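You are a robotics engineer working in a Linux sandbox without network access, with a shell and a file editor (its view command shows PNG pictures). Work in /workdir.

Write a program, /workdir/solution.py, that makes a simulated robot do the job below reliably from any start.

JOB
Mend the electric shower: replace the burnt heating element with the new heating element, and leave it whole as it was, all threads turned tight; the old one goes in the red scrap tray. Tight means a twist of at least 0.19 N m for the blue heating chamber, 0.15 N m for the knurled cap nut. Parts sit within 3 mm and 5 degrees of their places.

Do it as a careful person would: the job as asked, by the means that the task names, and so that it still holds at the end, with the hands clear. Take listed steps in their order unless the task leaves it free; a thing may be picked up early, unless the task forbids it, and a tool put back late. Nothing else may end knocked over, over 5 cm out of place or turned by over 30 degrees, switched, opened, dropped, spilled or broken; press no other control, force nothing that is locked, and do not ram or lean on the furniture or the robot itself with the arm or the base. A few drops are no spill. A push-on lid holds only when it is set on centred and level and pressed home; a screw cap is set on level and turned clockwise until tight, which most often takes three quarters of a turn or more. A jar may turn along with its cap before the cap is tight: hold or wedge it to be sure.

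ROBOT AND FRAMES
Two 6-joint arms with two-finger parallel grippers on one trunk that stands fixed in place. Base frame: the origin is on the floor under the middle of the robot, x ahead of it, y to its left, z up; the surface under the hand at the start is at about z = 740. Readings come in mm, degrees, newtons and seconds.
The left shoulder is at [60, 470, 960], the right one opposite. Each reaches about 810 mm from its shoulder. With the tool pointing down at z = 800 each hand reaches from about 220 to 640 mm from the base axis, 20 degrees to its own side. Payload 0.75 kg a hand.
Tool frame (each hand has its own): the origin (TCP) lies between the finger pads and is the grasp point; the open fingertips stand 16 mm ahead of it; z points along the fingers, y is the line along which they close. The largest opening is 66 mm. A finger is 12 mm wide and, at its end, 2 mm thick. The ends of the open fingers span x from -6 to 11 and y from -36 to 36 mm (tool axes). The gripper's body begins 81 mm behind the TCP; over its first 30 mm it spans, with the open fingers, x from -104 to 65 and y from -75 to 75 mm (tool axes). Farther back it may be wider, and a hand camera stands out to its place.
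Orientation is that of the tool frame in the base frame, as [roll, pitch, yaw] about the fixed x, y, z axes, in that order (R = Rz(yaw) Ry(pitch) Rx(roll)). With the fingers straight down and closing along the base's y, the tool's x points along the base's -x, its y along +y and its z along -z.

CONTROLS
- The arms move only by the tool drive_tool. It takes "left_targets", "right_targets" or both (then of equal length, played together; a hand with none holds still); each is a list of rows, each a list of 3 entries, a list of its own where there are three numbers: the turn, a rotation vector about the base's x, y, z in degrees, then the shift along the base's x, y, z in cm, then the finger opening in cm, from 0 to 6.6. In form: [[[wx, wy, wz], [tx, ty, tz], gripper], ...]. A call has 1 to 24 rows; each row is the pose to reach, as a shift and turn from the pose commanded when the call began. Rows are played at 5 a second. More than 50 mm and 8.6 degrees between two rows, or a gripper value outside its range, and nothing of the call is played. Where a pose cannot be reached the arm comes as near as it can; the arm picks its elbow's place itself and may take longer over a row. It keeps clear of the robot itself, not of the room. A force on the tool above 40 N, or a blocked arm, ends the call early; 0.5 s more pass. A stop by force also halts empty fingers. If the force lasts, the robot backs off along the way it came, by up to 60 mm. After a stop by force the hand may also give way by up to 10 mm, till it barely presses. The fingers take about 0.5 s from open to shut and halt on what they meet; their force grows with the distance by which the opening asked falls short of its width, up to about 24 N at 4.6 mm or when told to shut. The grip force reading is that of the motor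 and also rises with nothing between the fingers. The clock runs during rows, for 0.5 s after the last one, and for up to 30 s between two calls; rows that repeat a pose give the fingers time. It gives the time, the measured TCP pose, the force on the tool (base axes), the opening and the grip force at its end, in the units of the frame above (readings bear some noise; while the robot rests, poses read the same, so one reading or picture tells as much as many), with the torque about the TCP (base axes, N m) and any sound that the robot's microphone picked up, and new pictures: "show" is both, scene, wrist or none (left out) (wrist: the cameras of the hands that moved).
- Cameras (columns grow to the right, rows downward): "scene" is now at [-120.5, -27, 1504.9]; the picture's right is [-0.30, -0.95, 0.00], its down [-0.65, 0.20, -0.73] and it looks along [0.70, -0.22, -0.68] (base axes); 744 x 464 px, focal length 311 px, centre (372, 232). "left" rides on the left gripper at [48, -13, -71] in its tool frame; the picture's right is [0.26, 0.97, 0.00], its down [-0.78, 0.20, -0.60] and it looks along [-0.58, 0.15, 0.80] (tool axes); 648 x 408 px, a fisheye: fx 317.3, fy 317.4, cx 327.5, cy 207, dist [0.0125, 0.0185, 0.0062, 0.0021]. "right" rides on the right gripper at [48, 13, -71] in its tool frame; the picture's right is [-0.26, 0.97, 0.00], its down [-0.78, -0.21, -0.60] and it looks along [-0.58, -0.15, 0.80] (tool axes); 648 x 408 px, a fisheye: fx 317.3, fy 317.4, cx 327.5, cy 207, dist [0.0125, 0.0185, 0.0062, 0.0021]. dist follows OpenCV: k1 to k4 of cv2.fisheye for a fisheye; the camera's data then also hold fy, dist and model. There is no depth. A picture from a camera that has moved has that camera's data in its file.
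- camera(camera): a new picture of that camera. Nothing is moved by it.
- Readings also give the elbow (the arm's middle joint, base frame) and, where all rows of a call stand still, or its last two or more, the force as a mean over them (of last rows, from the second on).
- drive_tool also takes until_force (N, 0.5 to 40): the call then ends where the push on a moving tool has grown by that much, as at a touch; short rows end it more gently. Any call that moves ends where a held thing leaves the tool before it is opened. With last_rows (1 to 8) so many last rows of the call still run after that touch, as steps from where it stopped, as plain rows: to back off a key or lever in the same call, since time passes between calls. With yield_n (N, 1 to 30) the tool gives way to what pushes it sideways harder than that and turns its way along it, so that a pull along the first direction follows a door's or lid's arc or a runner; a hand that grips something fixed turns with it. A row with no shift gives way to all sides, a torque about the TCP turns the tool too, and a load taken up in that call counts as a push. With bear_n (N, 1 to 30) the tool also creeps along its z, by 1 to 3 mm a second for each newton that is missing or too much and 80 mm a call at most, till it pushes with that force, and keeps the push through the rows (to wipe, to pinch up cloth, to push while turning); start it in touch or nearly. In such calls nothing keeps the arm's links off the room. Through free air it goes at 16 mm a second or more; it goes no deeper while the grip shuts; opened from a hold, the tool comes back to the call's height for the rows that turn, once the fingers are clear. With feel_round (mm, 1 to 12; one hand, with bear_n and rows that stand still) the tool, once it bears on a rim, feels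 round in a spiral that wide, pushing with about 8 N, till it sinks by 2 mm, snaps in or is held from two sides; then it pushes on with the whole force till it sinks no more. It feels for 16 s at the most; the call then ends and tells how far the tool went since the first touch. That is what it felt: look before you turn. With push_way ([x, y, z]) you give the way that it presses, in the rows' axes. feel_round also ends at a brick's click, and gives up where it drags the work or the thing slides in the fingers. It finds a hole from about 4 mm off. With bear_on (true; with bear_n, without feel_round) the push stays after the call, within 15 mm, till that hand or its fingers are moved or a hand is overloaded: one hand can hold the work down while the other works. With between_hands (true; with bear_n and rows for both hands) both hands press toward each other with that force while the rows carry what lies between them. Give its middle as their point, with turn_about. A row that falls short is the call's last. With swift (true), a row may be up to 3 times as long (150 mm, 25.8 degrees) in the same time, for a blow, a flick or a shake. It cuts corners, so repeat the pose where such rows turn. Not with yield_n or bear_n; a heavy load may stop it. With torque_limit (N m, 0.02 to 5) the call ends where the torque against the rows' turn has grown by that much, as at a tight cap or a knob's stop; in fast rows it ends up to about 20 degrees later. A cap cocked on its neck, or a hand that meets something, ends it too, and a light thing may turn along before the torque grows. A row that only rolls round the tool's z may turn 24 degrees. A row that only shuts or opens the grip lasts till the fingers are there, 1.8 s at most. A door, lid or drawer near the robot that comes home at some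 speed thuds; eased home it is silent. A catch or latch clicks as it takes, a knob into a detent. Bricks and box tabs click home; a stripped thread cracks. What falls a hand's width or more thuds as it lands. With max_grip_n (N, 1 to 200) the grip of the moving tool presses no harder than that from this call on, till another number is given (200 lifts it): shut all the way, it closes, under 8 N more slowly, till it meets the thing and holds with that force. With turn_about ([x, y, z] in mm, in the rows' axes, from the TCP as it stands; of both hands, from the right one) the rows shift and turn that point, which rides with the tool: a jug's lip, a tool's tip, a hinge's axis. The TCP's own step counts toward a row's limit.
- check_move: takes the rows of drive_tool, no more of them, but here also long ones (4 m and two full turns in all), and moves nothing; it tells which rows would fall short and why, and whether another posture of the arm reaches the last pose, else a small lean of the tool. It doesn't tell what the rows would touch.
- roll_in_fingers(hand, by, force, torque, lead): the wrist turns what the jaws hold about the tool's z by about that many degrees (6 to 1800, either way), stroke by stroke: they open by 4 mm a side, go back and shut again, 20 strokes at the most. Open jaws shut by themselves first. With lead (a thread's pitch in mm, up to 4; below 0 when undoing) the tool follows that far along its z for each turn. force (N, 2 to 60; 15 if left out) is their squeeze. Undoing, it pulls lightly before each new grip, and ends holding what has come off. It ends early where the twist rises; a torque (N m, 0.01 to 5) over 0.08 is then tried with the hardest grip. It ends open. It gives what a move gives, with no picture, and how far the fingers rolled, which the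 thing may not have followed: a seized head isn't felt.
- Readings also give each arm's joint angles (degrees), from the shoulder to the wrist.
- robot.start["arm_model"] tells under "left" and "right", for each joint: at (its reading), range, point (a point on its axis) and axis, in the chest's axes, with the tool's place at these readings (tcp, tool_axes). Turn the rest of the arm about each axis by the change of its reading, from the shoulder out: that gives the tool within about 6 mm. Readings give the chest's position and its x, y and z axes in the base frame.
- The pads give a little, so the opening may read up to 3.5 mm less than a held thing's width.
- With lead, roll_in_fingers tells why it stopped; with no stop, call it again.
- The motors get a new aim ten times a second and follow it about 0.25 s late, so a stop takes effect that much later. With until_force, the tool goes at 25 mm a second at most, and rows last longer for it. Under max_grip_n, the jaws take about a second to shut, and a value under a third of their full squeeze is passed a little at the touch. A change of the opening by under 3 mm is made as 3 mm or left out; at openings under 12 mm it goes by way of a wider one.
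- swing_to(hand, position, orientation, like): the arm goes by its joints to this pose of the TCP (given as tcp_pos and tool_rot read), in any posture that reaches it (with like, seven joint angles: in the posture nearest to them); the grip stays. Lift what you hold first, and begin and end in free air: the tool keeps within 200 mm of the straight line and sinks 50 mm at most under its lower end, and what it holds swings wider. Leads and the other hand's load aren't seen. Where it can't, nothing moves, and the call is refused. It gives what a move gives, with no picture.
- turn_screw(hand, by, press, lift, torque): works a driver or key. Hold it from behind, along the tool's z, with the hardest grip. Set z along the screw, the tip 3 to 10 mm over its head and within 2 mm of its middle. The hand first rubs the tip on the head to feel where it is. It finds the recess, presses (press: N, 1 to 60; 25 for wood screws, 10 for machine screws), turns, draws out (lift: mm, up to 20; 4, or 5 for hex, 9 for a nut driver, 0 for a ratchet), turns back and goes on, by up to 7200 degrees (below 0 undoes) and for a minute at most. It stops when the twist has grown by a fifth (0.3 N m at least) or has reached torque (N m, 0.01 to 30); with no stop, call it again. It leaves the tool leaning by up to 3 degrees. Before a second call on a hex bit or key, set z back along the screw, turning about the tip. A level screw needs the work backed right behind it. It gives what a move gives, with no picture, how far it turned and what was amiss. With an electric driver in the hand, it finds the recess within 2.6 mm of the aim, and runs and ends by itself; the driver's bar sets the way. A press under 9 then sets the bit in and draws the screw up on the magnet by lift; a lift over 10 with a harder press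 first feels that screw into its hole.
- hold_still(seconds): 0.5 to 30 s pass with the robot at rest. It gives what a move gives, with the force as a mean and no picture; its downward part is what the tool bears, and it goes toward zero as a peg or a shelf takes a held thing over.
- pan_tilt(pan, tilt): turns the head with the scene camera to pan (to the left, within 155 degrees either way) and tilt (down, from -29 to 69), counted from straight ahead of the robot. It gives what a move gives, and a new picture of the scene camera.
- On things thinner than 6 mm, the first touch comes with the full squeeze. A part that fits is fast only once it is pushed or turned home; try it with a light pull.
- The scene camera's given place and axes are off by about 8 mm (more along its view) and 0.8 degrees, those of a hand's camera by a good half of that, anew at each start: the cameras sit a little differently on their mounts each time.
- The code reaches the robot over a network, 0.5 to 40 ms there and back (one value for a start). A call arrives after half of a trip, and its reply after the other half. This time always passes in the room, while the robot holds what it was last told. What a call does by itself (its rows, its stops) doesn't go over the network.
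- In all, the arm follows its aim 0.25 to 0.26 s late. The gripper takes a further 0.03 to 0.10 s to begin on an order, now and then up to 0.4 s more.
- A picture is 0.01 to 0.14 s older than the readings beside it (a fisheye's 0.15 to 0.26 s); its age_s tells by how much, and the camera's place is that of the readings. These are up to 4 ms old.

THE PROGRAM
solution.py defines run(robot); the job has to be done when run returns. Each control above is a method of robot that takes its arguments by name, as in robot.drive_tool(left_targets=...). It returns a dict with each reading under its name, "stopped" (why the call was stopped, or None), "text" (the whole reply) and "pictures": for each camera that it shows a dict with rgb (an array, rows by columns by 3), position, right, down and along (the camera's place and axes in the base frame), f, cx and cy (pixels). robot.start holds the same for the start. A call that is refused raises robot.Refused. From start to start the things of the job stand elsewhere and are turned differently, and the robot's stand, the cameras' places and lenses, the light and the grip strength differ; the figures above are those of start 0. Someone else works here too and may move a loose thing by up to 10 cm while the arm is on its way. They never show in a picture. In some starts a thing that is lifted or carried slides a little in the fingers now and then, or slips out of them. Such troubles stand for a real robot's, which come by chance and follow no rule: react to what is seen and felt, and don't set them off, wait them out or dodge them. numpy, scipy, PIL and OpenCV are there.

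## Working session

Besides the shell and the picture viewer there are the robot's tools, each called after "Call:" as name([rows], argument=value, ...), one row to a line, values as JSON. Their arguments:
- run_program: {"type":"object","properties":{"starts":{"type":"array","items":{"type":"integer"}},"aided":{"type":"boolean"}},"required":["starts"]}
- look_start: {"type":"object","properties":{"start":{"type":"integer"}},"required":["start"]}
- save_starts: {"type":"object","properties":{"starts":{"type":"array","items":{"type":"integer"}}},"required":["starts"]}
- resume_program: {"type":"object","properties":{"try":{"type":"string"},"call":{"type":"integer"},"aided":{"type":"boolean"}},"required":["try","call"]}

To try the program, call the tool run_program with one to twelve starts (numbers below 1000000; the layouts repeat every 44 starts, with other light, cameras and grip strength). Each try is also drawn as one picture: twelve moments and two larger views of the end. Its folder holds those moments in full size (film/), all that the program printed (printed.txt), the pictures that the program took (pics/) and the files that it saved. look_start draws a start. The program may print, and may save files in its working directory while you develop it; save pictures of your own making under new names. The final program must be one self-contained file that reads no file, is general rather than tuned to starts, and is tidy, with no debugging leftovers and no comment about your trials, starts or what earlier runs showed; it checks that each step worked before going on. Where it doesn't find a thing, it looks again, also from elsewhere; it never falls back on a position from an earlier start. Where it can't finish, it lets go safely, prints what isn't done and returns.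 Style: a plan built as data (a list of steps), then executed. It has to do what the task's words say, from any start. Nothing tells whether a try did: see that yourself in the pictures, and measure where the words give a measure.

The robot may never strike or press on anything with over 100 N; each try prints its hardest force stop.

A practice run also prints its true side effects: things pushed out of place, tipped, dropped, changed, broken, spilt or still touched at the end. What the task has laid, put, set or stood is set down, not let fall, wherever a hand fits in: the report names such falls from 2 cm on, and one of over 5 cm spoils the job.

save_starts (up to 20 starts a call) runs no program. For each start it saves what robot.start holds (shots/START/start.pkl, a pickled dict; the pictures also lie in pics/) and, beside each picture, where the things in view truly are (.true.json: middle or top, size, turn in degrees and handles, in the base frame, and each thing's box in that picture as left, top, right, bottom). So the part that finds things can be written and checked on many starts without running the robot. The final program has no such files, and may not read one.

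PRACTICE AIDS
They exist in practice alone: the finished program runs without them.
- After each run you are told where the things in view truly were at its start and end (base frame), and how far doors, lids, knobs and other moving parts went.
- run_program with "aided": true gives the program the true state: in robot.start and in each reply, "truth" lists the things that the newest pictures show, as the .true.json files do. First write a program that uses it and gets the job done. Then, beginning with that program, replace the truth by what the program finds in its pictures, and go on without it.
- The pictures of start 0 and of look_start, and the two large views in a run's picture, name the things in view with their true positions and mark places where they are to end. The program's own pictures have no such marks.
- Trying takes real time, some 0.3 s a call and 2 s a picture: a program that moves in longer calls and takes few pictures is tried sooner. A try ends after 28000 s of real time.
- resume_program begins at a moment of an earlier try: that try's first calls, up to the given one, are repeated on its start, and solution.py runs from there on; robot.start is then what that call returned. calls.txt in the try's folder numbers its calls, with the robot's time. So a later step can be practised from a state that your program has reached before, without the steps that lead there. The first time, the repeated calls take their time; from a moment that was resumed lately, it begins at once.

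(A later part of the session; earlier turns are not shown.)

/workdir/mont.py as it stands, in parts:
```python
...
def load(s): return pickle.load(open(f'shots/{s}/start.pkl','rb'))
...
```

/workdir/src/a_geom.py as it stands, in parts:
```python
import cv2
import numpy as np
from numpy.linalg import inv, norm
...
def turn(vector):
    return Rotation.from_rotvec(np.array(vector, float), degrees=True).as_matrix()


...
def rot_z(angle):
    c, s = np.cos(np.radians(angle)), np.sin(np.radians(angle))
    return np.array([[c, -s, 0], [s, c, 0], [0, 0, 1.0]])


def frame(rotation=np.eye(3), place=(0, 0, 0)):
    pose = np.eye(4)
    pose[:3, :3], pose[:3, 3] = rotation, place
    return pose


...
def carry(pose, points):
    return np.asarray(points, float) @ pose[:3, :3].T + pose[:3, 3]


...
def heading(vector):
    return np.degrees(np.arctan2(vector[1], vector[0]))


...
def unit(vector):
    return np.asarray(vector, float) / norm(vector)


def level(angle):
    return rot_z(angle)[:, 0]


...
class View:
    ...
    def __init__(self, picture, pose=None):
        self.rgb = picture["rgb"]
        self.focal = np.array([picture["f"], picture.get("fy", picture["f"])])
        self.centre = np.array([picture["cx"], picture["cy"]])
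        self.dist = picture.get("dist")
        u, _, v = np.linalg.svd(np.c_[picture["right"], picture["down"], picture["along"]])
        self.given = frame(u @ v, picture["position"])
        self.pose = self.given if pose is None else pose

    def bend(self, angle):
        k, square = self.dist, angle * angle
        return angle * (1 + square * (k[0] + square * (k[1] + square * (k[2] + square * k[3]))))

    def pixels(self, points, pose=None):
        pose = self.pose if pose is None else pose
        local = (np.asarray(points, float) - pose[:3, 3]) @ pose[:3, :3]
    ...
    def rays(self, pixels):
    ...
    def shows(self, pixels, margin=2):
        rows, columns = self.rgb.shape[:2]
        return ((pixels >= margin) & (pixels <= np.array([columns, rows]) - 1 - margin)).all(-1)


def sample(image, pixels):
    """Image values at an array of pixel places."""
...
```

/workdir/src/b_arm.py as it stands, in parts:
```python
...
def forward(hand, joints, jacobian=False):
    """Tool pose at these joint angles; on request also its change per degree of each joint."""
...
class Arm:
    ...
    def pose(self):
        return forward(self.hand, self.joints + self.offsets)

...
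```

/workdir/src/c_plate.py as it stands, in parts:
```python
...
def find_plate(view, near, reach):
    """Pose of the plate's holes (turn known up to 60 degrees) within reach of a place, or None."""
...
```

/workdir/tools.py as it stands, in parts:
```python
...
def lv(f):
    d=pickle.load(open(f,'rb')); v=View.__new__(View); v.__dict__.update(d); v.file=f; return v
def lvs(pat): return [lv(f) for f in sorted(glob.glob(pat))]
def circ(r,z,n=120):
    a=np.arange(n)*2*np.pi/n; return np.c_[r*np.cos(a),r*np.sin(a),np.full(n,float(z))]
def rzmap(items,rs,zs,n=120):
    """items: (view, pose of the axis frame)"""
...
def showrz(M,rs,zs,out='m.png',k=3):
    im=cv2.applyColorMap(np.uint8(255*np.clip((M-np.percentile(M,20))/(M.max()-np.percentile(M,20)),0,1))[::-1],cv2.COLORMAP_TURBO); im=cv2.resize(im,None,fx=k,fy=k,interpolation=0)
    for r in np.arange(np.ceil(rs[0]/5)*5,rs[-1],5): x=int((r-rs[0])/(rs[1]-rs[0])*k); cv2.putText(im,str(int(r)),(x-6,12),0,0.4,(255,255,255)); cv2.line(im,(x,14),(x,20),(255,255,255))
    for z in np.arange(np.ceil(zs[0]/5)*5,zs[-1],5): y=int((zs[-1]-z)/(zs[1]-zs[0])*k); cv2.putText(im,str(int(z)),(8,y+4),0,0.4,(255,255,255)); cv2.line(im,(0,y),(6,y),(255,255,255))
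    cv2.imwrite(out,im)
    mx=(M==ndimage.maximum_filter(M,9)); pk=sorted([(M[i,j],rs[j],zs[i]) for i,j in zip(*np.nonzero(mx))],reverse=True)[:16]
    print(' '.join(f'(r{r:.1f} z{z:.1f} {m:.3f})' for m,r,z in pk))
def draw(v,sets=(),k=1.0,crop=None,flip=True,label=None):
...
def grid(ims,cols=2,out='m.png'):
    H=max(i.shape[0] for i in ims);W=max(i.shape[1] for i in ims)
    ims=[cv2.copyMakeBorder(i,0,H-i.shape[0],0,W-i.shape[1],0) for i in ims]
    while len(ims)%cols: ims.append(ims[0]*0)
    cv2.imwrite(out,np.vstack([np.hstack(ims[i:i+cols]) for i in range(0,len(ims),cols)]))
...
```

View /workdir/m.png

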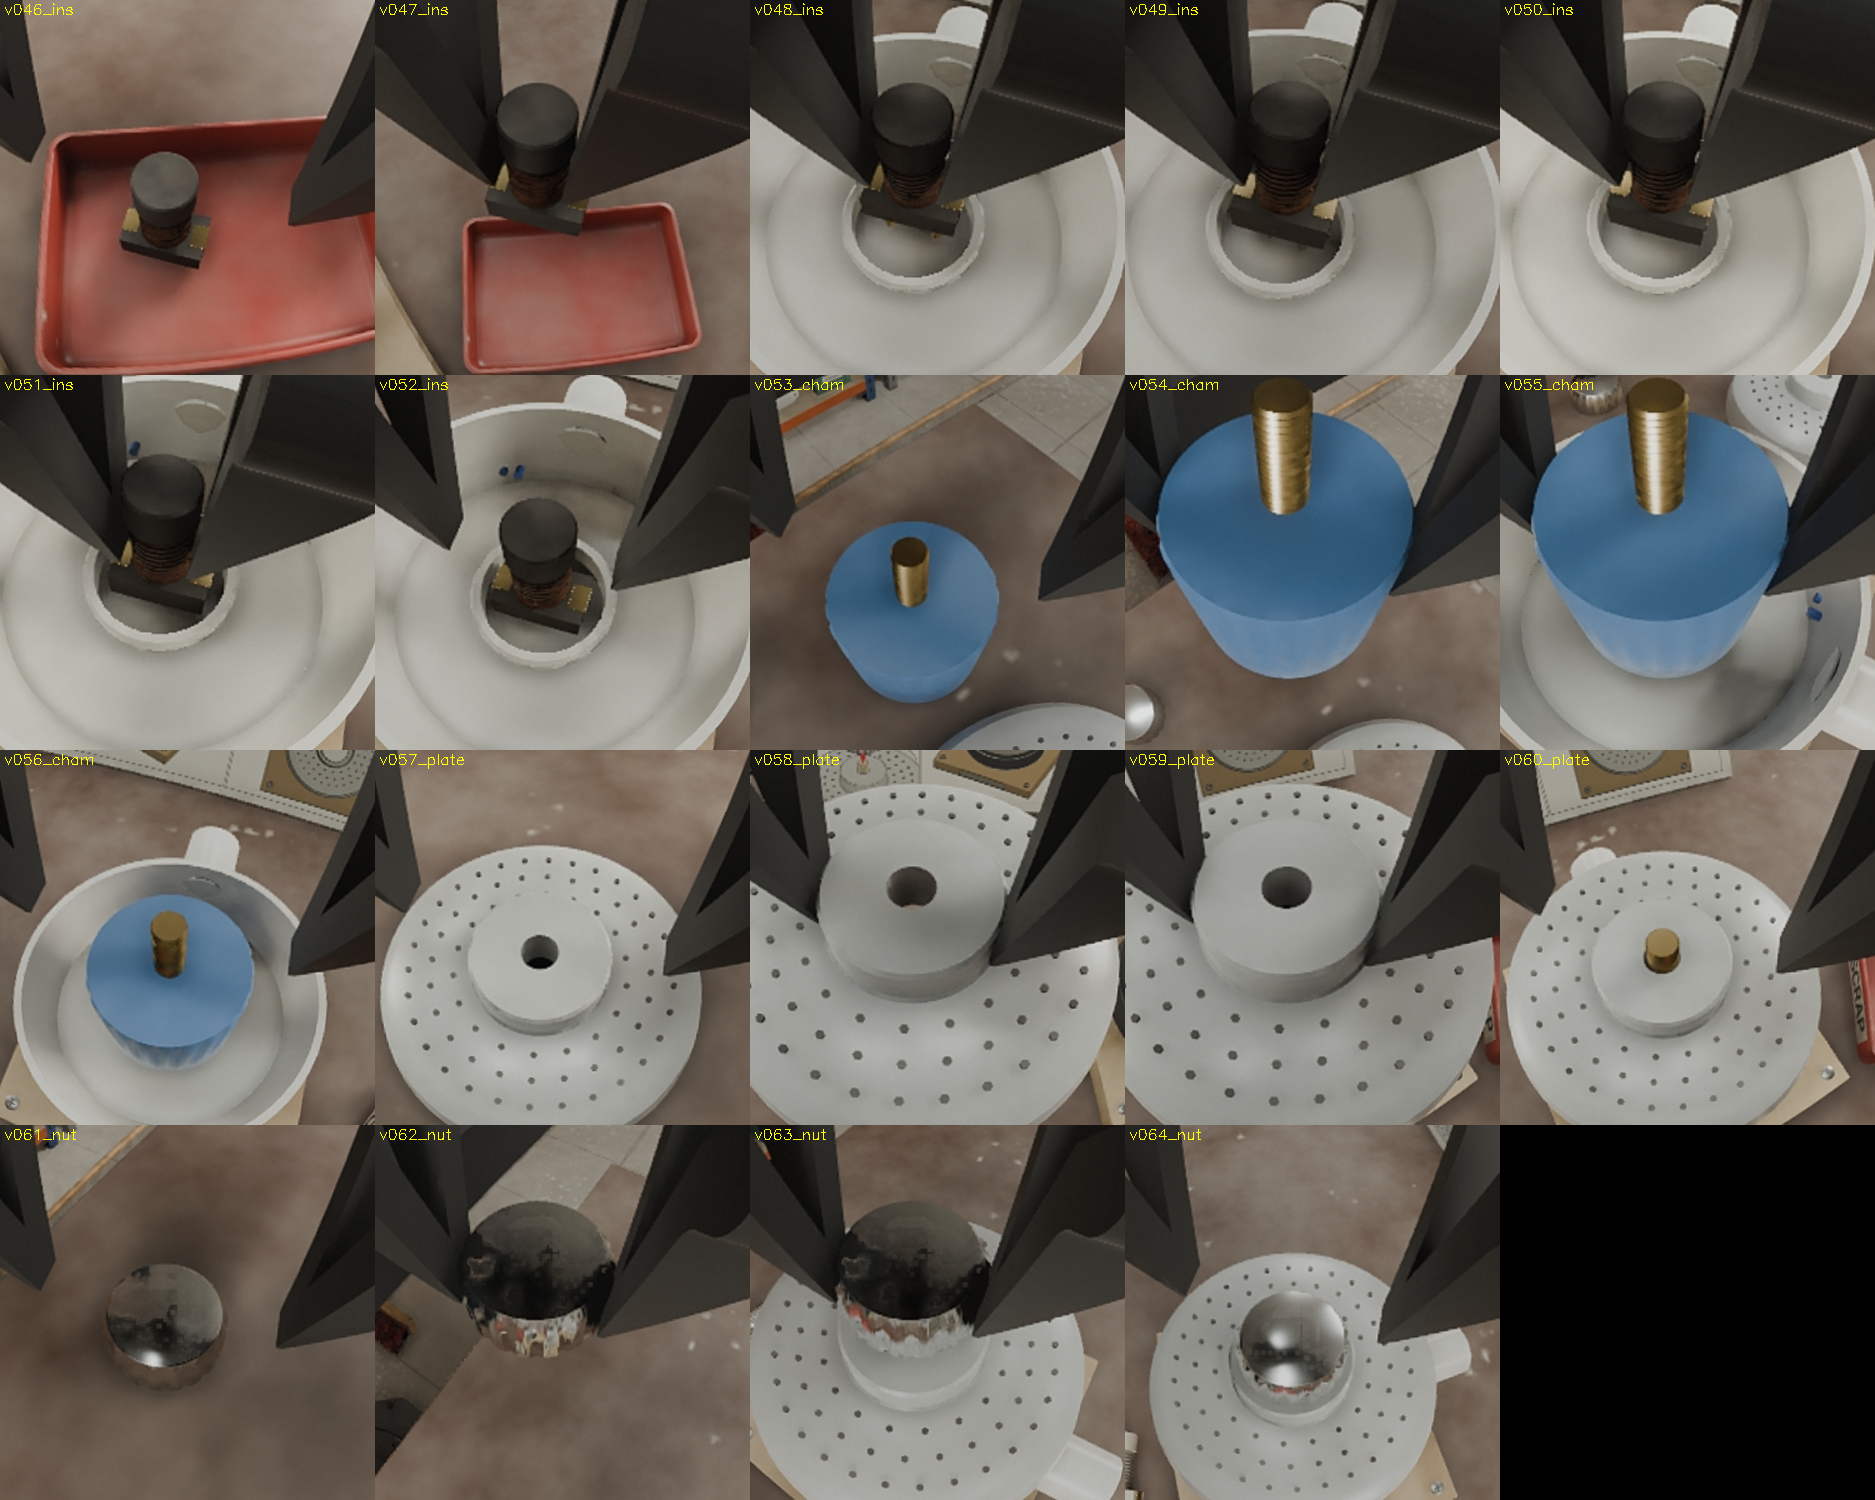

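```bash
cd /workdir && cat > t1.py <<'E'
from tools import *
ims=[]
for f in ('runs/015_start4/v061_nut.pkl','runs/015_start4/v047_ins.pkl'):
    v=lv(f); T=forward('left',v.joints+v.offsets); w=v.width/2+(0 if v.width>60 else 0.7)
    v.rgb=np.uint8(255*(v.rgb/255.)**0.55)
    sets=[]
    d=np.arange(0,80,2.0)
    for sx in (-1,1):
        sets.append(carry(T,np.concatenate([np.c_[sx*(6+0.2*d),np.full(len(d),sy*w),16-d] for sy in (-1,1)])))
    sets.append(carry(T,np.concatenate([np.c_[(6+0.2*d),sy*(w+2+0.35*d),16-d] for sy in (-1,1)])))
    ims.append(draw(v,sets,k=2))
grid(ims,1)
E
python3 t1.py
```

```text
(no output)
```

View /workdir/m.png

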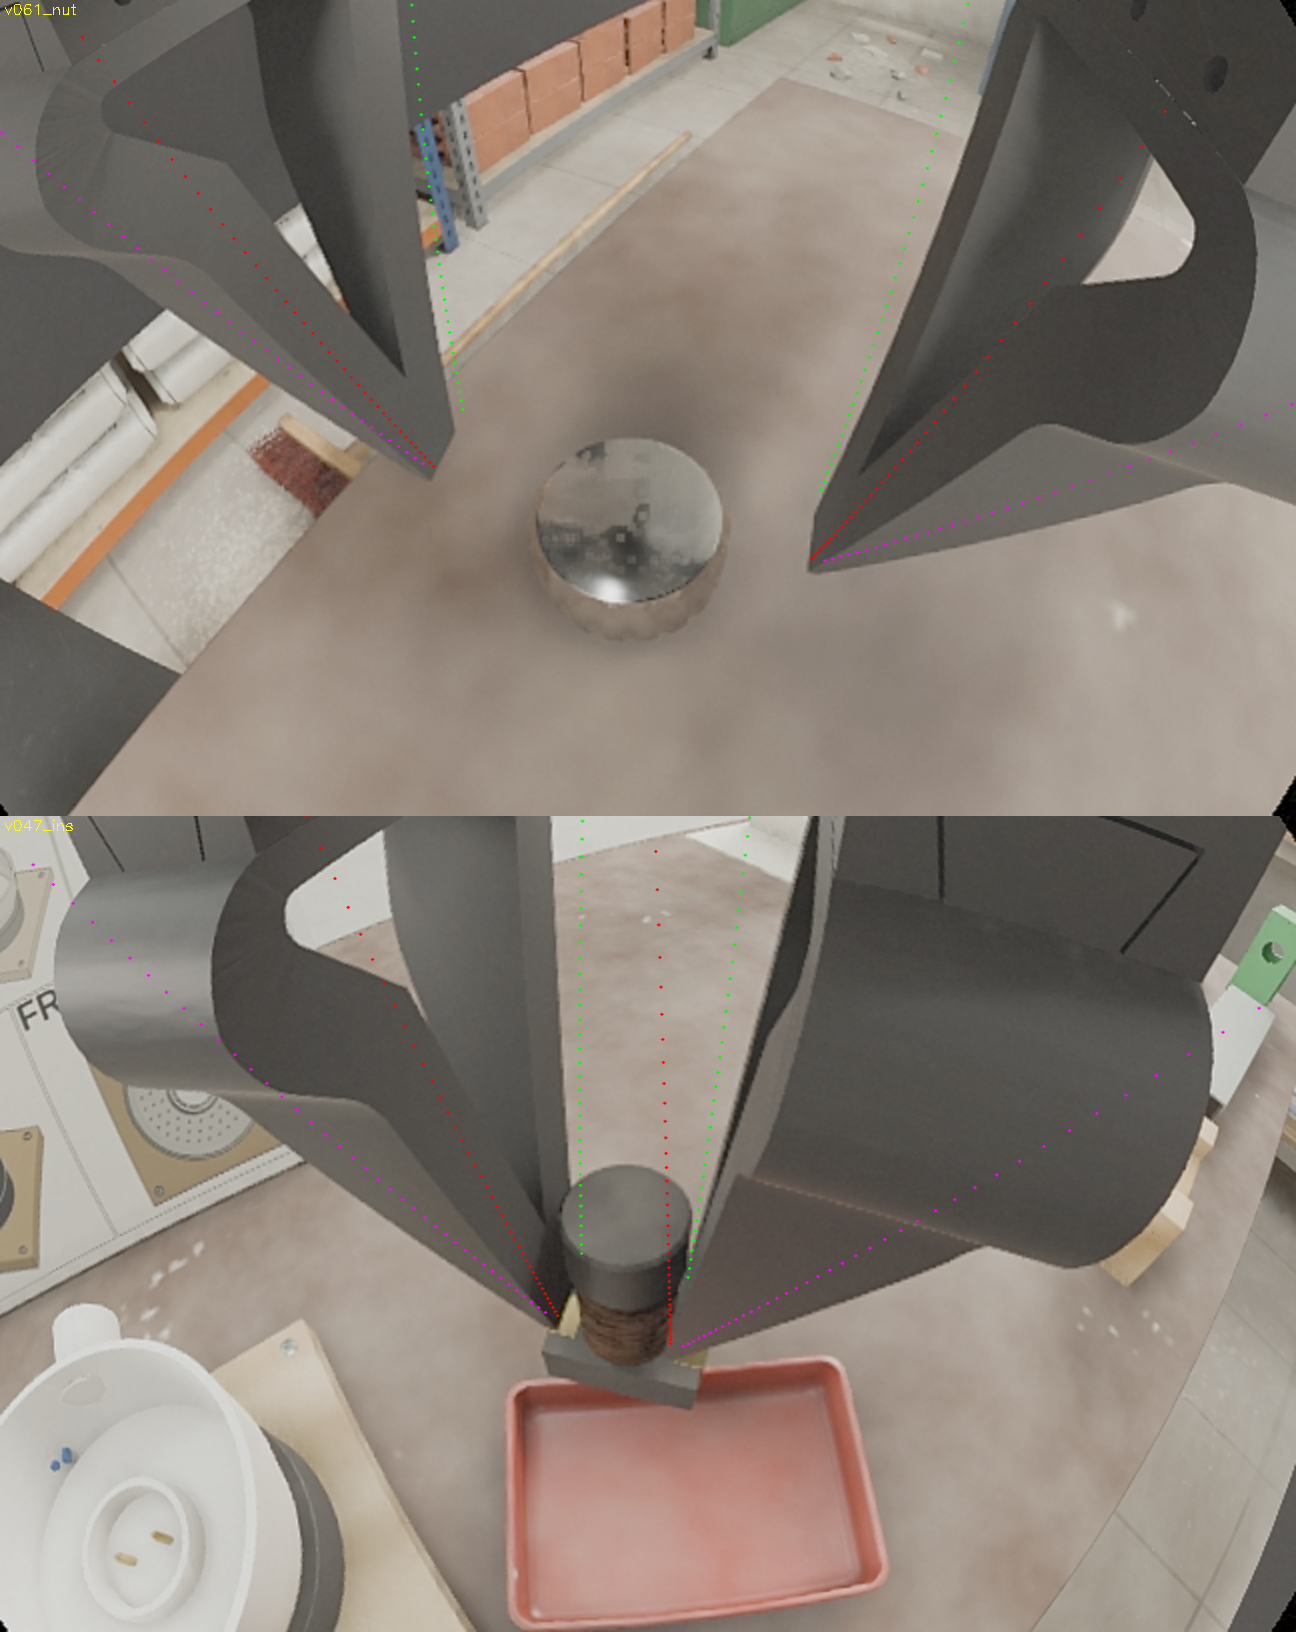

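```bash
cd /workdir && cat > t1.py <<'E'
from tools import *
A,B=lv('runs/015_start4/v061_nut.pkl'),lv('runs/015_start4/v047_ins.pkl')
print(A.width,B.width)
def px(x,y): return np.array([647-((x+.5)/2-.5),407-(((y%816)+.5)/2-.5)])
F={'Rtip+':((810,572),(672,1358)),'Ltip+':((432,478),(556,1330)),'Rsh':((1050,425),(750,1178)),'Rout':((1220,485),(985,1247)),'Lsh':((190,262),(385,1103)),'Lin':((228,162),(408,988)),'Lout':((100,255),(228,1097))}
for k,(p,q) in F.items():
  best=[]
  for sg in (1,-1):
    r=least_squares(lambda x:np.r_[A.pixels(x+[0,sg*A.width/2,0],A.mount)-px(*p),B.pixels(x+[0,sg*B.width/2,0],B.mount)-px(*q)],[10,0,0]); best.append((r.cost,sg,r.x))
  print(k,min(best,key=lambda b:b[0]))
for k,p,sg in (('R-',(815,515),-1),('L-',(455,430),1),('Rfar',(1010,5),-1),('Lfar',(392,5),1),('Rfar2',(910,280),-1),('Lfar2',(425,280),1)):
    A.pose=A.mount; r=A.rays(px(*p)); o=A.mount[:3,3]
    for s in (1,-1):
        t=(s*A.width/2-o[1])/r[1]
        if t>0: print(k,s,o+t*r)
E
python3 t1.py
```

```text
59.8 16.4
Rtip+ (np.float64(0.002671036237085632), -1, array([ 6.83, -1.36, 19.32]))
Ltip+ (np.float64(0.24186560620669054), 1, array([ 8.  ,  0.25, 16.67]))
Rsh (np.float64(0.9808958689028388), -1, array([ 19.22,  -7.04, -38.5 ]))
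Rout (np.float64(0.08276619769644412), -1, array([ 19.96, -24.  , -37.48]))
Lsh (np.float64(2.3205566788083622), 1, array([ 21.32,   2.19, -40.98]))
Lin (np.float64(0.03698416013215645), 1, array([ 10.55,   5.74, -43.61]))
Lout (np.float64(1.2216581045771238), 1, array([ 21.01,  20.4 , -38.77]))
R- -1 [ -0.27 -29.9   14.19]
L- 1 [-1.48 29.9  15.8 ]
Rfar -1 [ -3.19 -29.9  -58.72]
Lfar 1 [-14.01  29.9  -49.64]
Rfar2 -1 [ -4.5  -29.9  -29.27]
Lfar2 1 [ -6.65  29.9  -13.34]
```

```bash
cd /workdir && cat > src/d_shapes.py <<'E'
# ---------------------------------------------------------------- outlines of the parts

# A shape is a stack of layers (radius or half length, half width or 0 if round, from, to) over its foot.
ELEMENT = ((14.0, 8.0, 0.0, 10.0), (8.0, 0, 10.0, 34.0), (9.0, 0, 34.0, 46.0))
CHAMBER = ((27.3, 0, 0.0, 53.0), (4.9, 0, 53.0, 80.0))
NUT = ((17.6, 0, 0.0, 16.0), (16.2, 0, 16.0, 19.0))
PLATE = ((60.0, 0, 0.0, 14.0), (21.5, 0, 24.0, 37.0))


def within(shape, points):
    x, y, z = np.moveaxis(points, -1, 0)
    hit = np.zeros(z.shape, bool)
    for a, b, low, high in shape:
        across = (np.abs(x) < a - 0.1) & (np.abs(y) < b - 0.1) if b else np.hypot(x, y) < a - 0.1
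        hit |= across & (z > low - 0.05 * (low > 0)) & (z < high - 0.05)
    return hit


def within_fingers(points, width):
    """Whether points (tool frame) lie in the wedge-shaped fingers."""
    x, y, back = points[..., 0], np.abs(points[..., 1]) - width / 2, 17 - points[..., 2]
    return (back > 0) & (y > 0.5) & (y < 3 + 0.4 * back) & (x > -4 - 0.13 * back) & (x < 9 + 0.27 * back)


def outline(shape, view, pose):
    """Points and directions (in the part's frame) of the edges that a view shows of a part."""
    eye = carry(inv(pose), view.pose[:3, 3])
    points, ways = [], []

    def add_line(start, end):
        count = max(3, int(norm(np.subtract(end, start)) / 1.3))
        points.append(np.linspace(start, end, count + 2)[1:-1])
        ways.append(np.tile(unit(np.subtract(end, start)), (count, 1)))

    for a, b, low, high in shape:
        if b:
            corners = [(a, b), (-a, b), (-a, -b), (a, -b)]
            for corner, following in zip(corners, corners[1:] + corners[:1]):
                add_line((*corner, low), (*following, low))
                add_line((*corner, high), (*following, high))
        else:
            angles = np.linspace(0, 2 * np.pi, int(min(5 * a, 90)), endpoint=False)
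            for height in (low, high):
                points.append(np.c_[a * np.cos(angles), a * np.sin(angles), np.full(len(angles), height)])
                ways.append(np.c_[-np.sin(angles), np.cos(angles), 0 * angles])
            spread = np.degrees(np.arccos(min(1.0, a / max(norm(eye[:2]), 1e-6))))
            corners = [a * level(heading(eye) + side * spread)[:2] for side in (-1, 1) if spread]
        for corner in corners:
            add_line((*corner, low), (*corner, high))
    points, ways = np.concatenate(points), np.concatenate(ways)
    sight = (eye - points) / norm(eye - points, axis=1, keepdims=True)
    along = points[:, None] + sight[:, None] * np.geomspace(0.5, 85, 36)[:, None]
    hidden = within(shape, along).any(1)
    if view.tool is not None:
        along = points[:, None] + (eye - points)[:, None] * np.linspace(0, 0.85, 40)[:, None]
        hidden |= within_fingers(carry(inv(view.tool) @ pose, along), view.width).any(1)
    shown = ~hidden & view.shows(view.pixels(carry(pose, points)), 6)
    return points[shown], ways[shown]


def drawn(view, pose, points, ways):
    """Pixels of edge points, and the direction across the edge at each."""
    pixels = view.pixels(carry(pose, points))
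    along = view.pixels(carry(pose, points + 0.3 * ways)) - pixels
    return pixels, along[:, ::-1] * [1, -1] / (norm(along, axis=1, keepdims=True) + 1e-9)


def fit_outline(view, shape, pose, play, reaches=(7, 4, 2.5, 2)):
    """Move a part's pose, by about `play` along and about each base axis, onto the edges of a picture.

    Gives the pose and the share of the outline that lies on an edge."""
    middle, six = carry(pose, [0, 0, shape[-1][3] * 0.7]), np.zeros(6)
    play = np.maximum(play, 1e-3)

    def moved(values):
        return frame(turn(values[3:]) @ pose[:3, :3], middle + values[:3] + turn(values[3:]) @ (pose[:3, 3] - middle))

    for reach in reaches:
        points, ways = outline(shape, view, moved(six))
        if len(points) < 20:
            return pose, 0.0
        pixels, across = drawn(view, moved(six), points, ways)
        steps = np.arange(-reach, reach + 0.01, 0.25)
        places = pixels[:, None] + across[:, None] * steps[:, None]
        change = sample(view.tones, places + 0.6 * across[:, None]) - sample(view.tones, places - 0.6 * across[:, None])
        strength = norm(change, axis=-1)
        peaks = strength * (strength == ndimage.maximum_filter1d(strength, 5, axis=1))
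        peaks[:, [0, -1]] = 0
        best = (np.sqrt(peaks) * np.exp(-(steps / reach) ** 2)).argmax(1)
        found, weight = places[np.arange(len(best)), best], np.minimum(peaks[np.arange(len(best)), best] / 0.12, 1)

        def misses(values):
            return ((view.pixels(carry(moved(values), points)) - found) * across).sum(1)

        def misfit(scaled):
            miss = misses(scaled * play)
            return np.r_[weight * miss / np.sqrt(1 + (miss / (0.3 * reach)) ** 2), 2 * scaled]

        six = least_squares(misfit, six / play, max_nfev=15).x * play
    return moved(six), float(np.mean((np.abs(misses(six)) < 1.0) & (weight > 0.3)))


E
python3 - <<'E'
s=open('src/a_geom.py').read()
s=s.replace('''        self.pose = self.given if pose is None else pose

    def bend''','''        self.pose = self.given if pose is None else pose
        self.tool = self.width = self.joints = None

    @cached_property
    def tones(self):
        return cv2.GaussianBlur(np.log(self.rgb.astype(np.float32) + 25), (0, 0), 0.8)

    def bend''').replace('import cv2\n','from functools import cached_property\n\nimport cv2\n',1)
open('src/a_geom.py','w').write(s)
s=open('tools.py').read()
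s=s.replace("v.file=f; return v","v.file=f\n    if 'tool' not in d: v.tool=forward(v.hand,v.joints+v.offsets)\n    return v")
s+='''
def fitdraw(v,shape,pose,k=2.5,h=70,label=None):
    p,w=outline(shape,v,pose); return draw(v,[carry(pose,p)],k=k,crop=(v.pixels(carry(pose,[0,0,shape[-1][3]/2])),h),label=label)
def desc(T): return f"p{T[:3,3]} tilt{T[:2,2]*57.3} yaw{heading(T[:,0]):.1f}"
'''
open('tools.py','w').write(s)
E
cat > t1.py <<'E'
from tools import *
d=pickle.load(open('runs/012_start4/state_plate.pkl','rb')); P=d['P']
off=np.r_[P[:2,3]-[425,145],0]
V=lvs('runs/014_start4/v04[0-5]*.pkl')
L=frame(rot_z(166)@turn([89,0,0]),np.zeros(3)); L[:3,3]=np.r_[314,136,748.5]+off-L[:3,2]*23
print(L[:3,2])
ims=[]
for v in V:
    t=time.time(); T,q=fit_outline(v,ELEMENT,L,[4,4,2,1,1,6]); print(desc(T),q,time.time()-t); ims.append(fitdraw(v,ELEMENT,T,k=3,h=70))
grid(ims,3)
# shape parameters
from scipy.optimize import minimize
def score(v,sh,T):
    p,w=outline(sh,v,T); px,ac=drawn(v,T,p,w); return np.minimum(norm(sample(v.tones,px+.6*ac)-sample(v.tones,px-.6*ac),axis=-1),0.3).mean()
for name,mk,vals in (('bw',lambda x:((14,x,0,10),(8,0,10,34),(9,0,34,46)),(6,6.5,7,7.5,8,8.5,9)),('bh',lambda x:((14,8,0,x),(8,0,x,34),(9,0,34,46)),(8,9,10,11)),('coil',lambda x:((14,8,0,10),(x,0,10,34),(9,0,34,46)),(7,7.5,8,8.5,9)),('kn',lambda x:((14,8,0,10),(8,0,10,x),(9,0,x,46)),(33,34,35,36,37))):
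    for x in vals:
        sh=mk(x); print(name,x,np.mean([score(v,sh,fit_outline(v,sh,L,[4,4,2,2,2,6])[0]) for v in V[1:]]).round(4))
E
python3 t1.py
```

```text
[0.24 0.97 0.02]
p[304.94 115.25 748.49] tilt[14.53 55.42] yaw165.3 0.6758893280632411 0.04470109939575195
p[305.8  116.1  749.09] tilt[13.93 55.58] yaw165.9 0.6175298804780877 0.03612112998962402
p[305.86 116.11 748.81] tilt[13.86 55.59] yaw166.0 0.5863453815261044 0.04225754737854004
p[306.2  116.43 747.63] tilt[13.62 55.65] yaw166.2 0.5957446808510638 0.042267799377441406
p[305.72 115.35 748.36] tilt[13.58 55.66] yaw166.3 0.7272727272727273 0.03622627258300781
p[305.8  115.44 748.  ] tilt[13.72 55.63] yaw166.1 0.7574468085106383 0.038291215896606445
bw 6 0.1781
bw 6.5 0.1834
bw 7 0.1873
bw 7.5 0.187
bw 8 0.188
bw 8.5 0.1886
bw 9 0.196
bh 8 0.1719
bh 9 0.176
bh 10 0.188
bh 11 0.22
coil 7 0.1964
coil 7.5 0.1899
coil 8 0.188
coil 8.5 0.1851
coil 9 0.1858
kn 33 0.1854
kn 34 0.188
kn 35 0.1915
kn 36 0.1835
kn 37 0.1738
```

View /workdir/m.png

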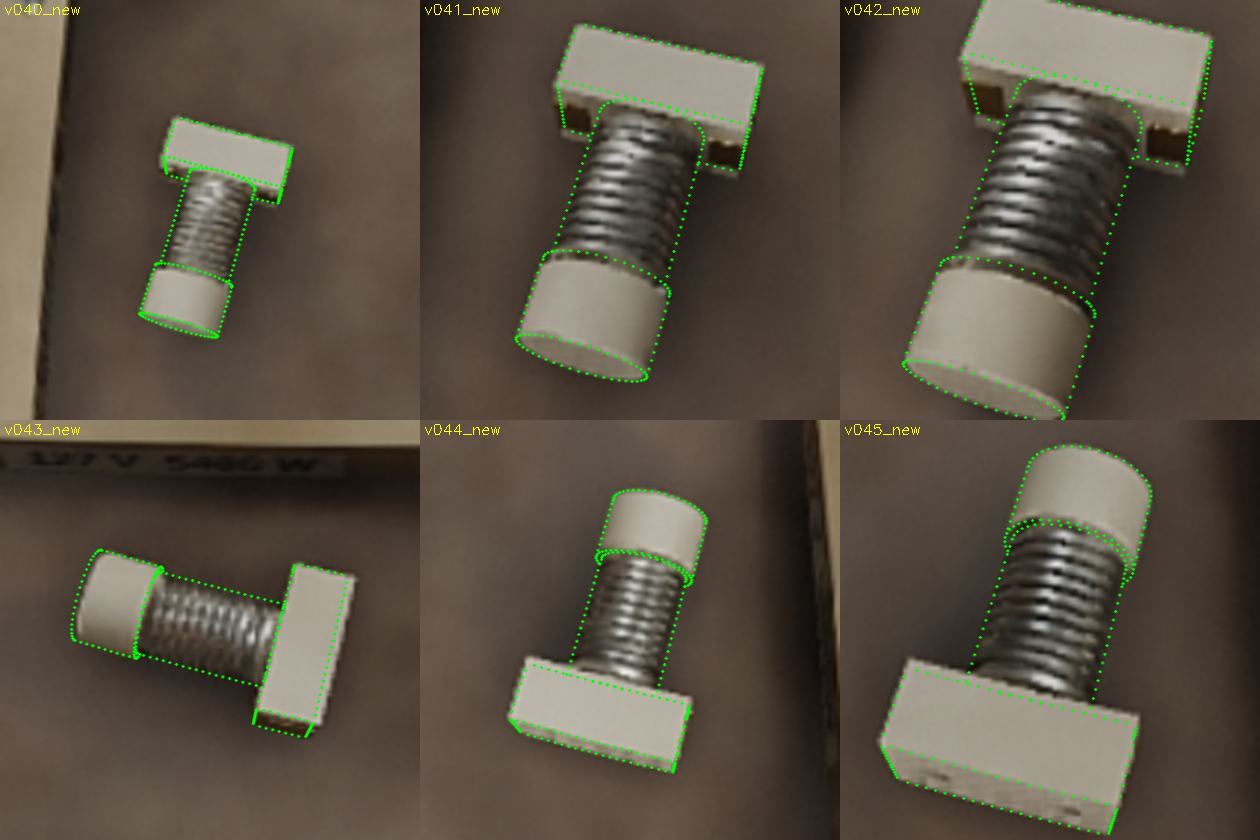

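```bash
cd /workdir && cat > t1.py <<'E'
from tools import *
d=pickle.load(open('runs/012_start4/state_plate.pkl','rb')); P=d['P']; c=np.r_[421.8,146.75,0]
off=np.r_[P[:2,3]-[425,145],0]
L=frame(rot_z(166)@turn([89,0,0]),np.zeros(3)); L[:3,3]=np.r_[314,136,748.5]+off-L[:3,2]*23
def score(v,sh,T):
    p,w=outline(sh,v,T); px,ac=drawn(v,T,p,w); return np.minimum(norm(sample(v.tones,px+.6*ac)-sample(v.tones,px-.6*ac),axis=-1),0.3).mean()
def tune(mk,x,items,rounds=2,step=0.5):
    x=np.array(x,float)
    for r in range(rounds):
        for i in range(len(x)):
            vals=x[i]+np.arange(-2,3)*step/(r+1); sc=[]
            for t in vals:
                y=x.copy(); y[i]=t; sh=mk(y); sc.append(np.mean([score(v,sh,fit_outline(v,sh,T,pl,(4,2.5,2))[0]) for v,T,pl in items]))
            x[i]=vals[int(np.argmax(sc))]
        print(x,max(sc))
    return mk(x)
items=[(v,L,[4,4,1,1,1,6]) for v in lvs('runs/014_start4/v04[1-5]*.pkl')]+[(v,frame(rot_z(90),c+[0,0,788]),[1,1,.5,.3,.3,2]) for v in lvs('runs/013_start4/v02[6-8]*.pkl')]
E=tune(lambda x:((x[0],x[1],0,x[2]),(x[3],0,x[2],x[4]),(x[5],0,x[4],46)),[14,8.5,11,7.2,35,9],items)
ims=[fitdraw(v,E,fit_outline(v,E,T,pl)[0],k=2.5,h=70) for v,T,pl in (items[1],items[-2])]
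items=[(v,frame(np.eye(3),c+[0,0,788]),[1,1,.5,.3,.3,0]) for v in lvs('runs/012_start4/v01[6-9]*.pkl')]+[(v,frame(np.eye(3),[319.8,350.7,740]),[2,2,.5,.3,.3,0]) for v in lvs('runs/01[35]_start4/v0[25][43]_cham.pkl')[1:3]]
C=tune(lambda x:((x[0],0,0,x[1]),(x[2],0,x[1],x[3])),[27.3,53,4.9,80],items)
ims+=[fitdraw(v,C,fit_outline(v,C,T,pl)[0],k=1.75,h=100) for v,T,pl in (items[1],items[-1])]
items=[(v,frame(np.eye(3),c+[0,0,858]),[1,1,.5,.3,.3,0]) for v in lvs('runs/012_start4/v00[1-7]*.pkl')+lvs('runs/015_start4/v064*.pkl')]+[(v,frame(np.eye(3),[289.2,259.4,740]),[2,2,.5,.3,.3,0]) for v in lvs('runs/015_start4/v061*.pkl')+lvs('runs/012_start4/v010*.pkl')]
N=tune(lambda x:((x[0],0,0,x[1]),(x[2],0,x[1],x[3])),[17.6,16,16.2,18.5],items)
ims+=[fitdraw(v,N,fit_outline(v,N,T,pl)[0],k=3.5,h=50) for v,T,pl in (items[6],items[-2])]
items=[(v,frame(np.eye(3),c+[0,0,821]),[1,1,.5,.3,.3,0]) for v in lvs('runs/012_start4/v011*.pkl')+lvs('runs/015_start4/v060*.pkl')]+[(v,frame(np.eye(3),[420.7,329.9,740]),[2,2,.5,.3,.3,0]) for v in lvs('runs/015_start4/v057*.pkl')+lvs('runs/012_start4/v014*.pkl')]
rs=np.arange(2,65,0.25); zs=np.arange(-5,45,0.25)
M=rzmap([(v,T) for v,T,p in items],rs,zs); showrz(M,rs,zs,k=2,out='m1.png')
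ims+=[fitdraw(v,PLATE,fit_outline(v,PLATE,T,pl)[0],k=1.17,h=150) for v,T,pl in (items[1],items[-1])]
grid(ims,4)
E
python3 t1.py
```

```text
[14.   8.  11.   6.7 35.   9. ] 0.22263475
[14.25  8.25 11.25  6.7  35.25  8.75] 0.22568539
[27.8 53.   4.9 80. ] 0.1882277
[27.8  53.    4.65 80.5 ] 0.1912917
[16.6 17.  16.2 17.5] 0.11553655<string>:79: RuntimeWarning: invalid value encountered in divide
Traceback (most recent call last):
  File "/workdir/t1.py", line 24, in <module>
    N=tune(lambda x:((x[0],0,0,x[1]),(x[2],0,x[1],x[3])),[17.6,16,16.2,18.5],items)
  File "/workdir/t1.py", line 13, in tune
    y=x.copy(); y[i]=t; sh=mk(y); sc.append(np.mean([score(v,sh,fit_outline(v,sh,T,pl,(4,2.5,2))[0]) for v,T,pl in items]))
                                                                ~~~~~~~~~~~^^^^^^^^^^^^^^^^^^^^^
  File "<string>", line 524, in fit_outline
ValueError: Residuals are not finite in the initial point.
```

View /workdir/m.png

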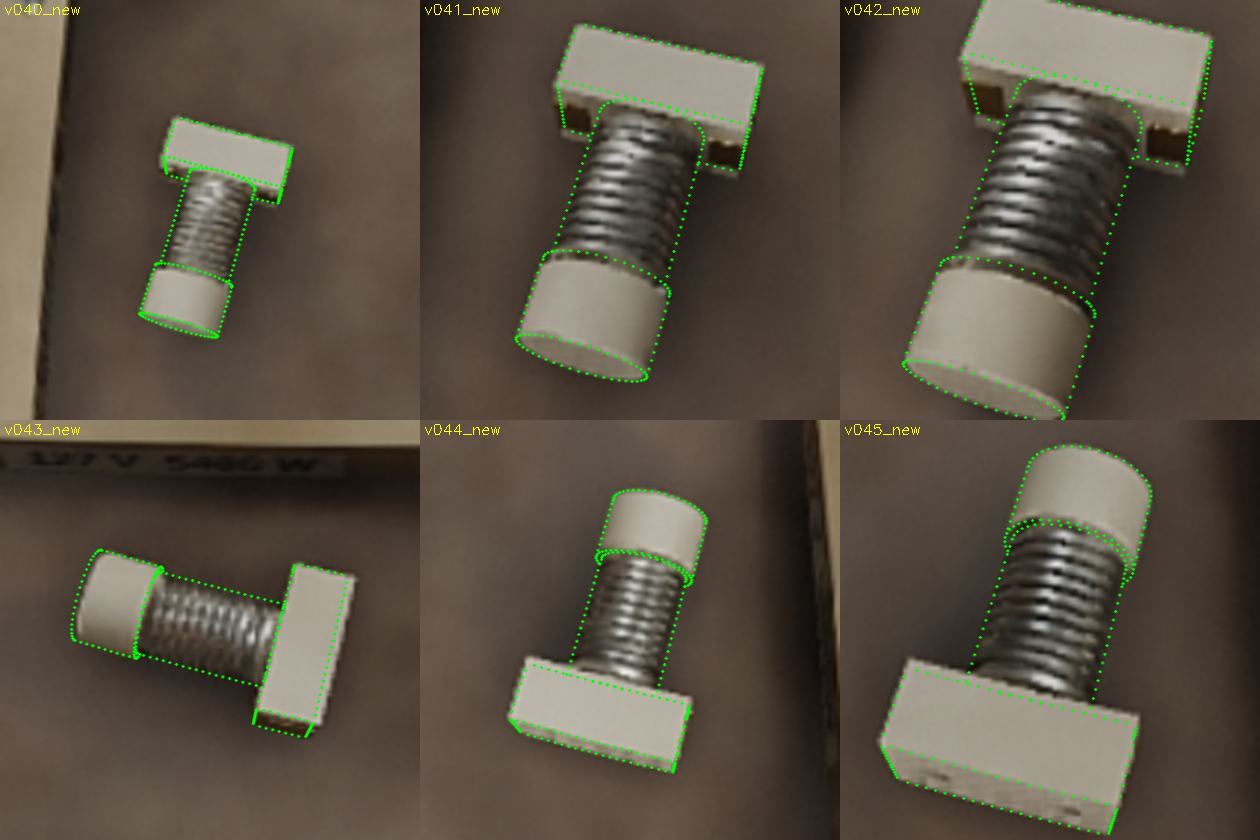

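```bash
cd /workdir && sed -i 's/^ELEMENT = .*/ELEMENT = ((14.1, 8.1, 0.0, 11.0), (7.0, 0, 11.0, 35.0), (8.9, 0, 35.0, 46.0))/; s/^CHAMBER = .*/CHAMBER = ((27.6, 0, 0.0, 53.0), (4.8, 0, 53.0, 80.3))/; s/^NUT = .*/NUT = ((16.8, 0, 0.0, 18.0),)/' src/d_shapes.py && cat > t1.py <<'E'
from tools import *
c=np.r_[421.8,146.75,0]
items=[(v,frame(np.eye(3),c+[0,0,858]),[1,1,.5,.3,.3,0]) for v in lvs('runs/015_start4/v064*.pkl')]+[(v,frame(np.eye(3),[289.2,259.4,740]),[2,2,.5,.3,.3,0]) for v in lvs('runs/015_start4/v061*.pkl')+lvs('runs/012_start4/v010*.pkl')]
d=pickle.load(open('runs/012_start4/state_plate.pkl','rb')); a=d['arms']['left']
for v in lvs('runs/012_start4/v00[1-7]*.pkl'):
    v.tool=forward('left',v.joints+a['offsets']); v.pose=v.tool@a['mount']; items.append((v,frame(np.eye(3),c+[0,0,858]),[1,1,.5,.3,.3,0]))
rs=np.arange(10,25,0.1); zs=np.arange(-3,25,0.1)
F=[(v,fit_outline(v,NUT,T,p)) for v,T,p in items]
for v,(T,q) in F: print(desc(T),q)
M=rzmap([(v,T) for v,T,p in items],rs,zs); showrz(M,rs,zs,k=2,out='m1.png')
ims=[fitdraw(v,NUT,T,k=3.5,h=50) for v,(T,q) in F[:4]]
items=[(v,frame(np.eye(3),c+[0,0,821]),[1,1,.5,.3,.3,0]) for v in lvs('runs/012_start4/v011*.pkl')+lvs('runs/015_start4/v060*.pkl')]+[(v,frame(np.eye(3),[420.7,329.9,740]),[2,2,.5,.3,.3,0]) for v in lvs('runs/015_start4/v057*.pkl')+lvs('runs/012_start4/v014*.pkl')]
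rs=np.arange(2,65,0.25); zs=np.arange(-5,45,0.25)
I=[(v,find_plate(v,T[:3,3]+[0,0,24],20)@frame(place=(0,0,-24))) for v,T,p in items]
for v,T in I: print(desc(T))
M=rzmap(I,rs,zs); showrz(M,rs,zs,k=2,out='m1.png')
ims+=[fitdraw(v,PLATE,T,k=1.17,h=150) for v,T in I]
grid(ims,4)
E
python3 t1.py
```

```text
p[422.23 146.49 857.96] tilt[ 0.01 -0.01] yaw0.0 0.4178082191780822
p[289.65 260.45 740.01] tilt[-0.    0.01] yaw0.0 0.5273972602739726
p[288.62 259.26 739.97] tilt[-0.01  0.02] yaw0.0 0.4206896551724138
p[421.84 146.23 858.04] tilt[ 0.01 -0.01] yaw0.0 0.4068965517241379
p[421.77 147.6  857.86] tilt[0. 0.] yaw-0.0 0.5
p[421.37 147.22 857.94] tilt[-0.   -0.02] yaw-0.0 0.5103448275862069
p[421.7  146.22 858.  ] tilt[-0. -0.] yaw-0.0 0.47297297297297297
p[421.91 146.35 858.01] tilt[-0.    0.01] yaw0.0 0.4965986394557823
p[422.24 147.01 857.98] tilt[ 0.01 -0.01] yaw0.0 0.4413793103448276
p[420.65 146.76 857.78] tilt[0.02 0.  ] yaw-0.0 0.5862068965517241
(r16.1 z16.9 0.052) (r17.2 z14.6 0.050) (r17.1 z12.6 0.048) (r16.2 z8.8 0.043) (r14.1 z0.5 0.042) (r13.6 z-1.7 0.041) (r12.5 z-0.6 0.040) (r11.8 z0.4 0.039) (r11.5 z-3.0 0.039) (r12.7 z3.6 0.038) (r21.0 z0.1 0.038) (r16.0 z-2.1 0.036) (r18.6 z9.0 0.035) (r18.5 z8.4 0.035) (r17.1 z20.9 0.035) (r13.5 z22.2 0.035)
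p[421.8  146.5  820.94] tilt[-0.07 -0.  ] yaw0.2
p[421.64 146.95 821.24] tilt[-0.06  0.04] yaw-0.4
p[421.43 328.8  740.1 ] tilt[-0.04  0.04] yaw20.7
p[421.56 328.57 740.52] tilt[0.01 0.11] yaw20.7
(r57.5 z17.8 0.058) (r3.0 z28.8 0.057) (r44.0 z23.8 0.056) (r6.2 z37.5 0.054) (r46.0 z24.2 0.053) (r29.8 z24.8 0.050) (r36.0 z24.2 0.050) (r38.0 z24.0 0.047) (r46.0 z21.0 0.047) (r44.0 z27.2 0.046) (r36.2 z27.2 0.043) (r22.0 z36.2 0.043) (r5.2 z44.8 0.042) (r37.8 z21.2 0.042) (r21.5 z39.0 0.041) (r28.2 z24.5 0.041)
```

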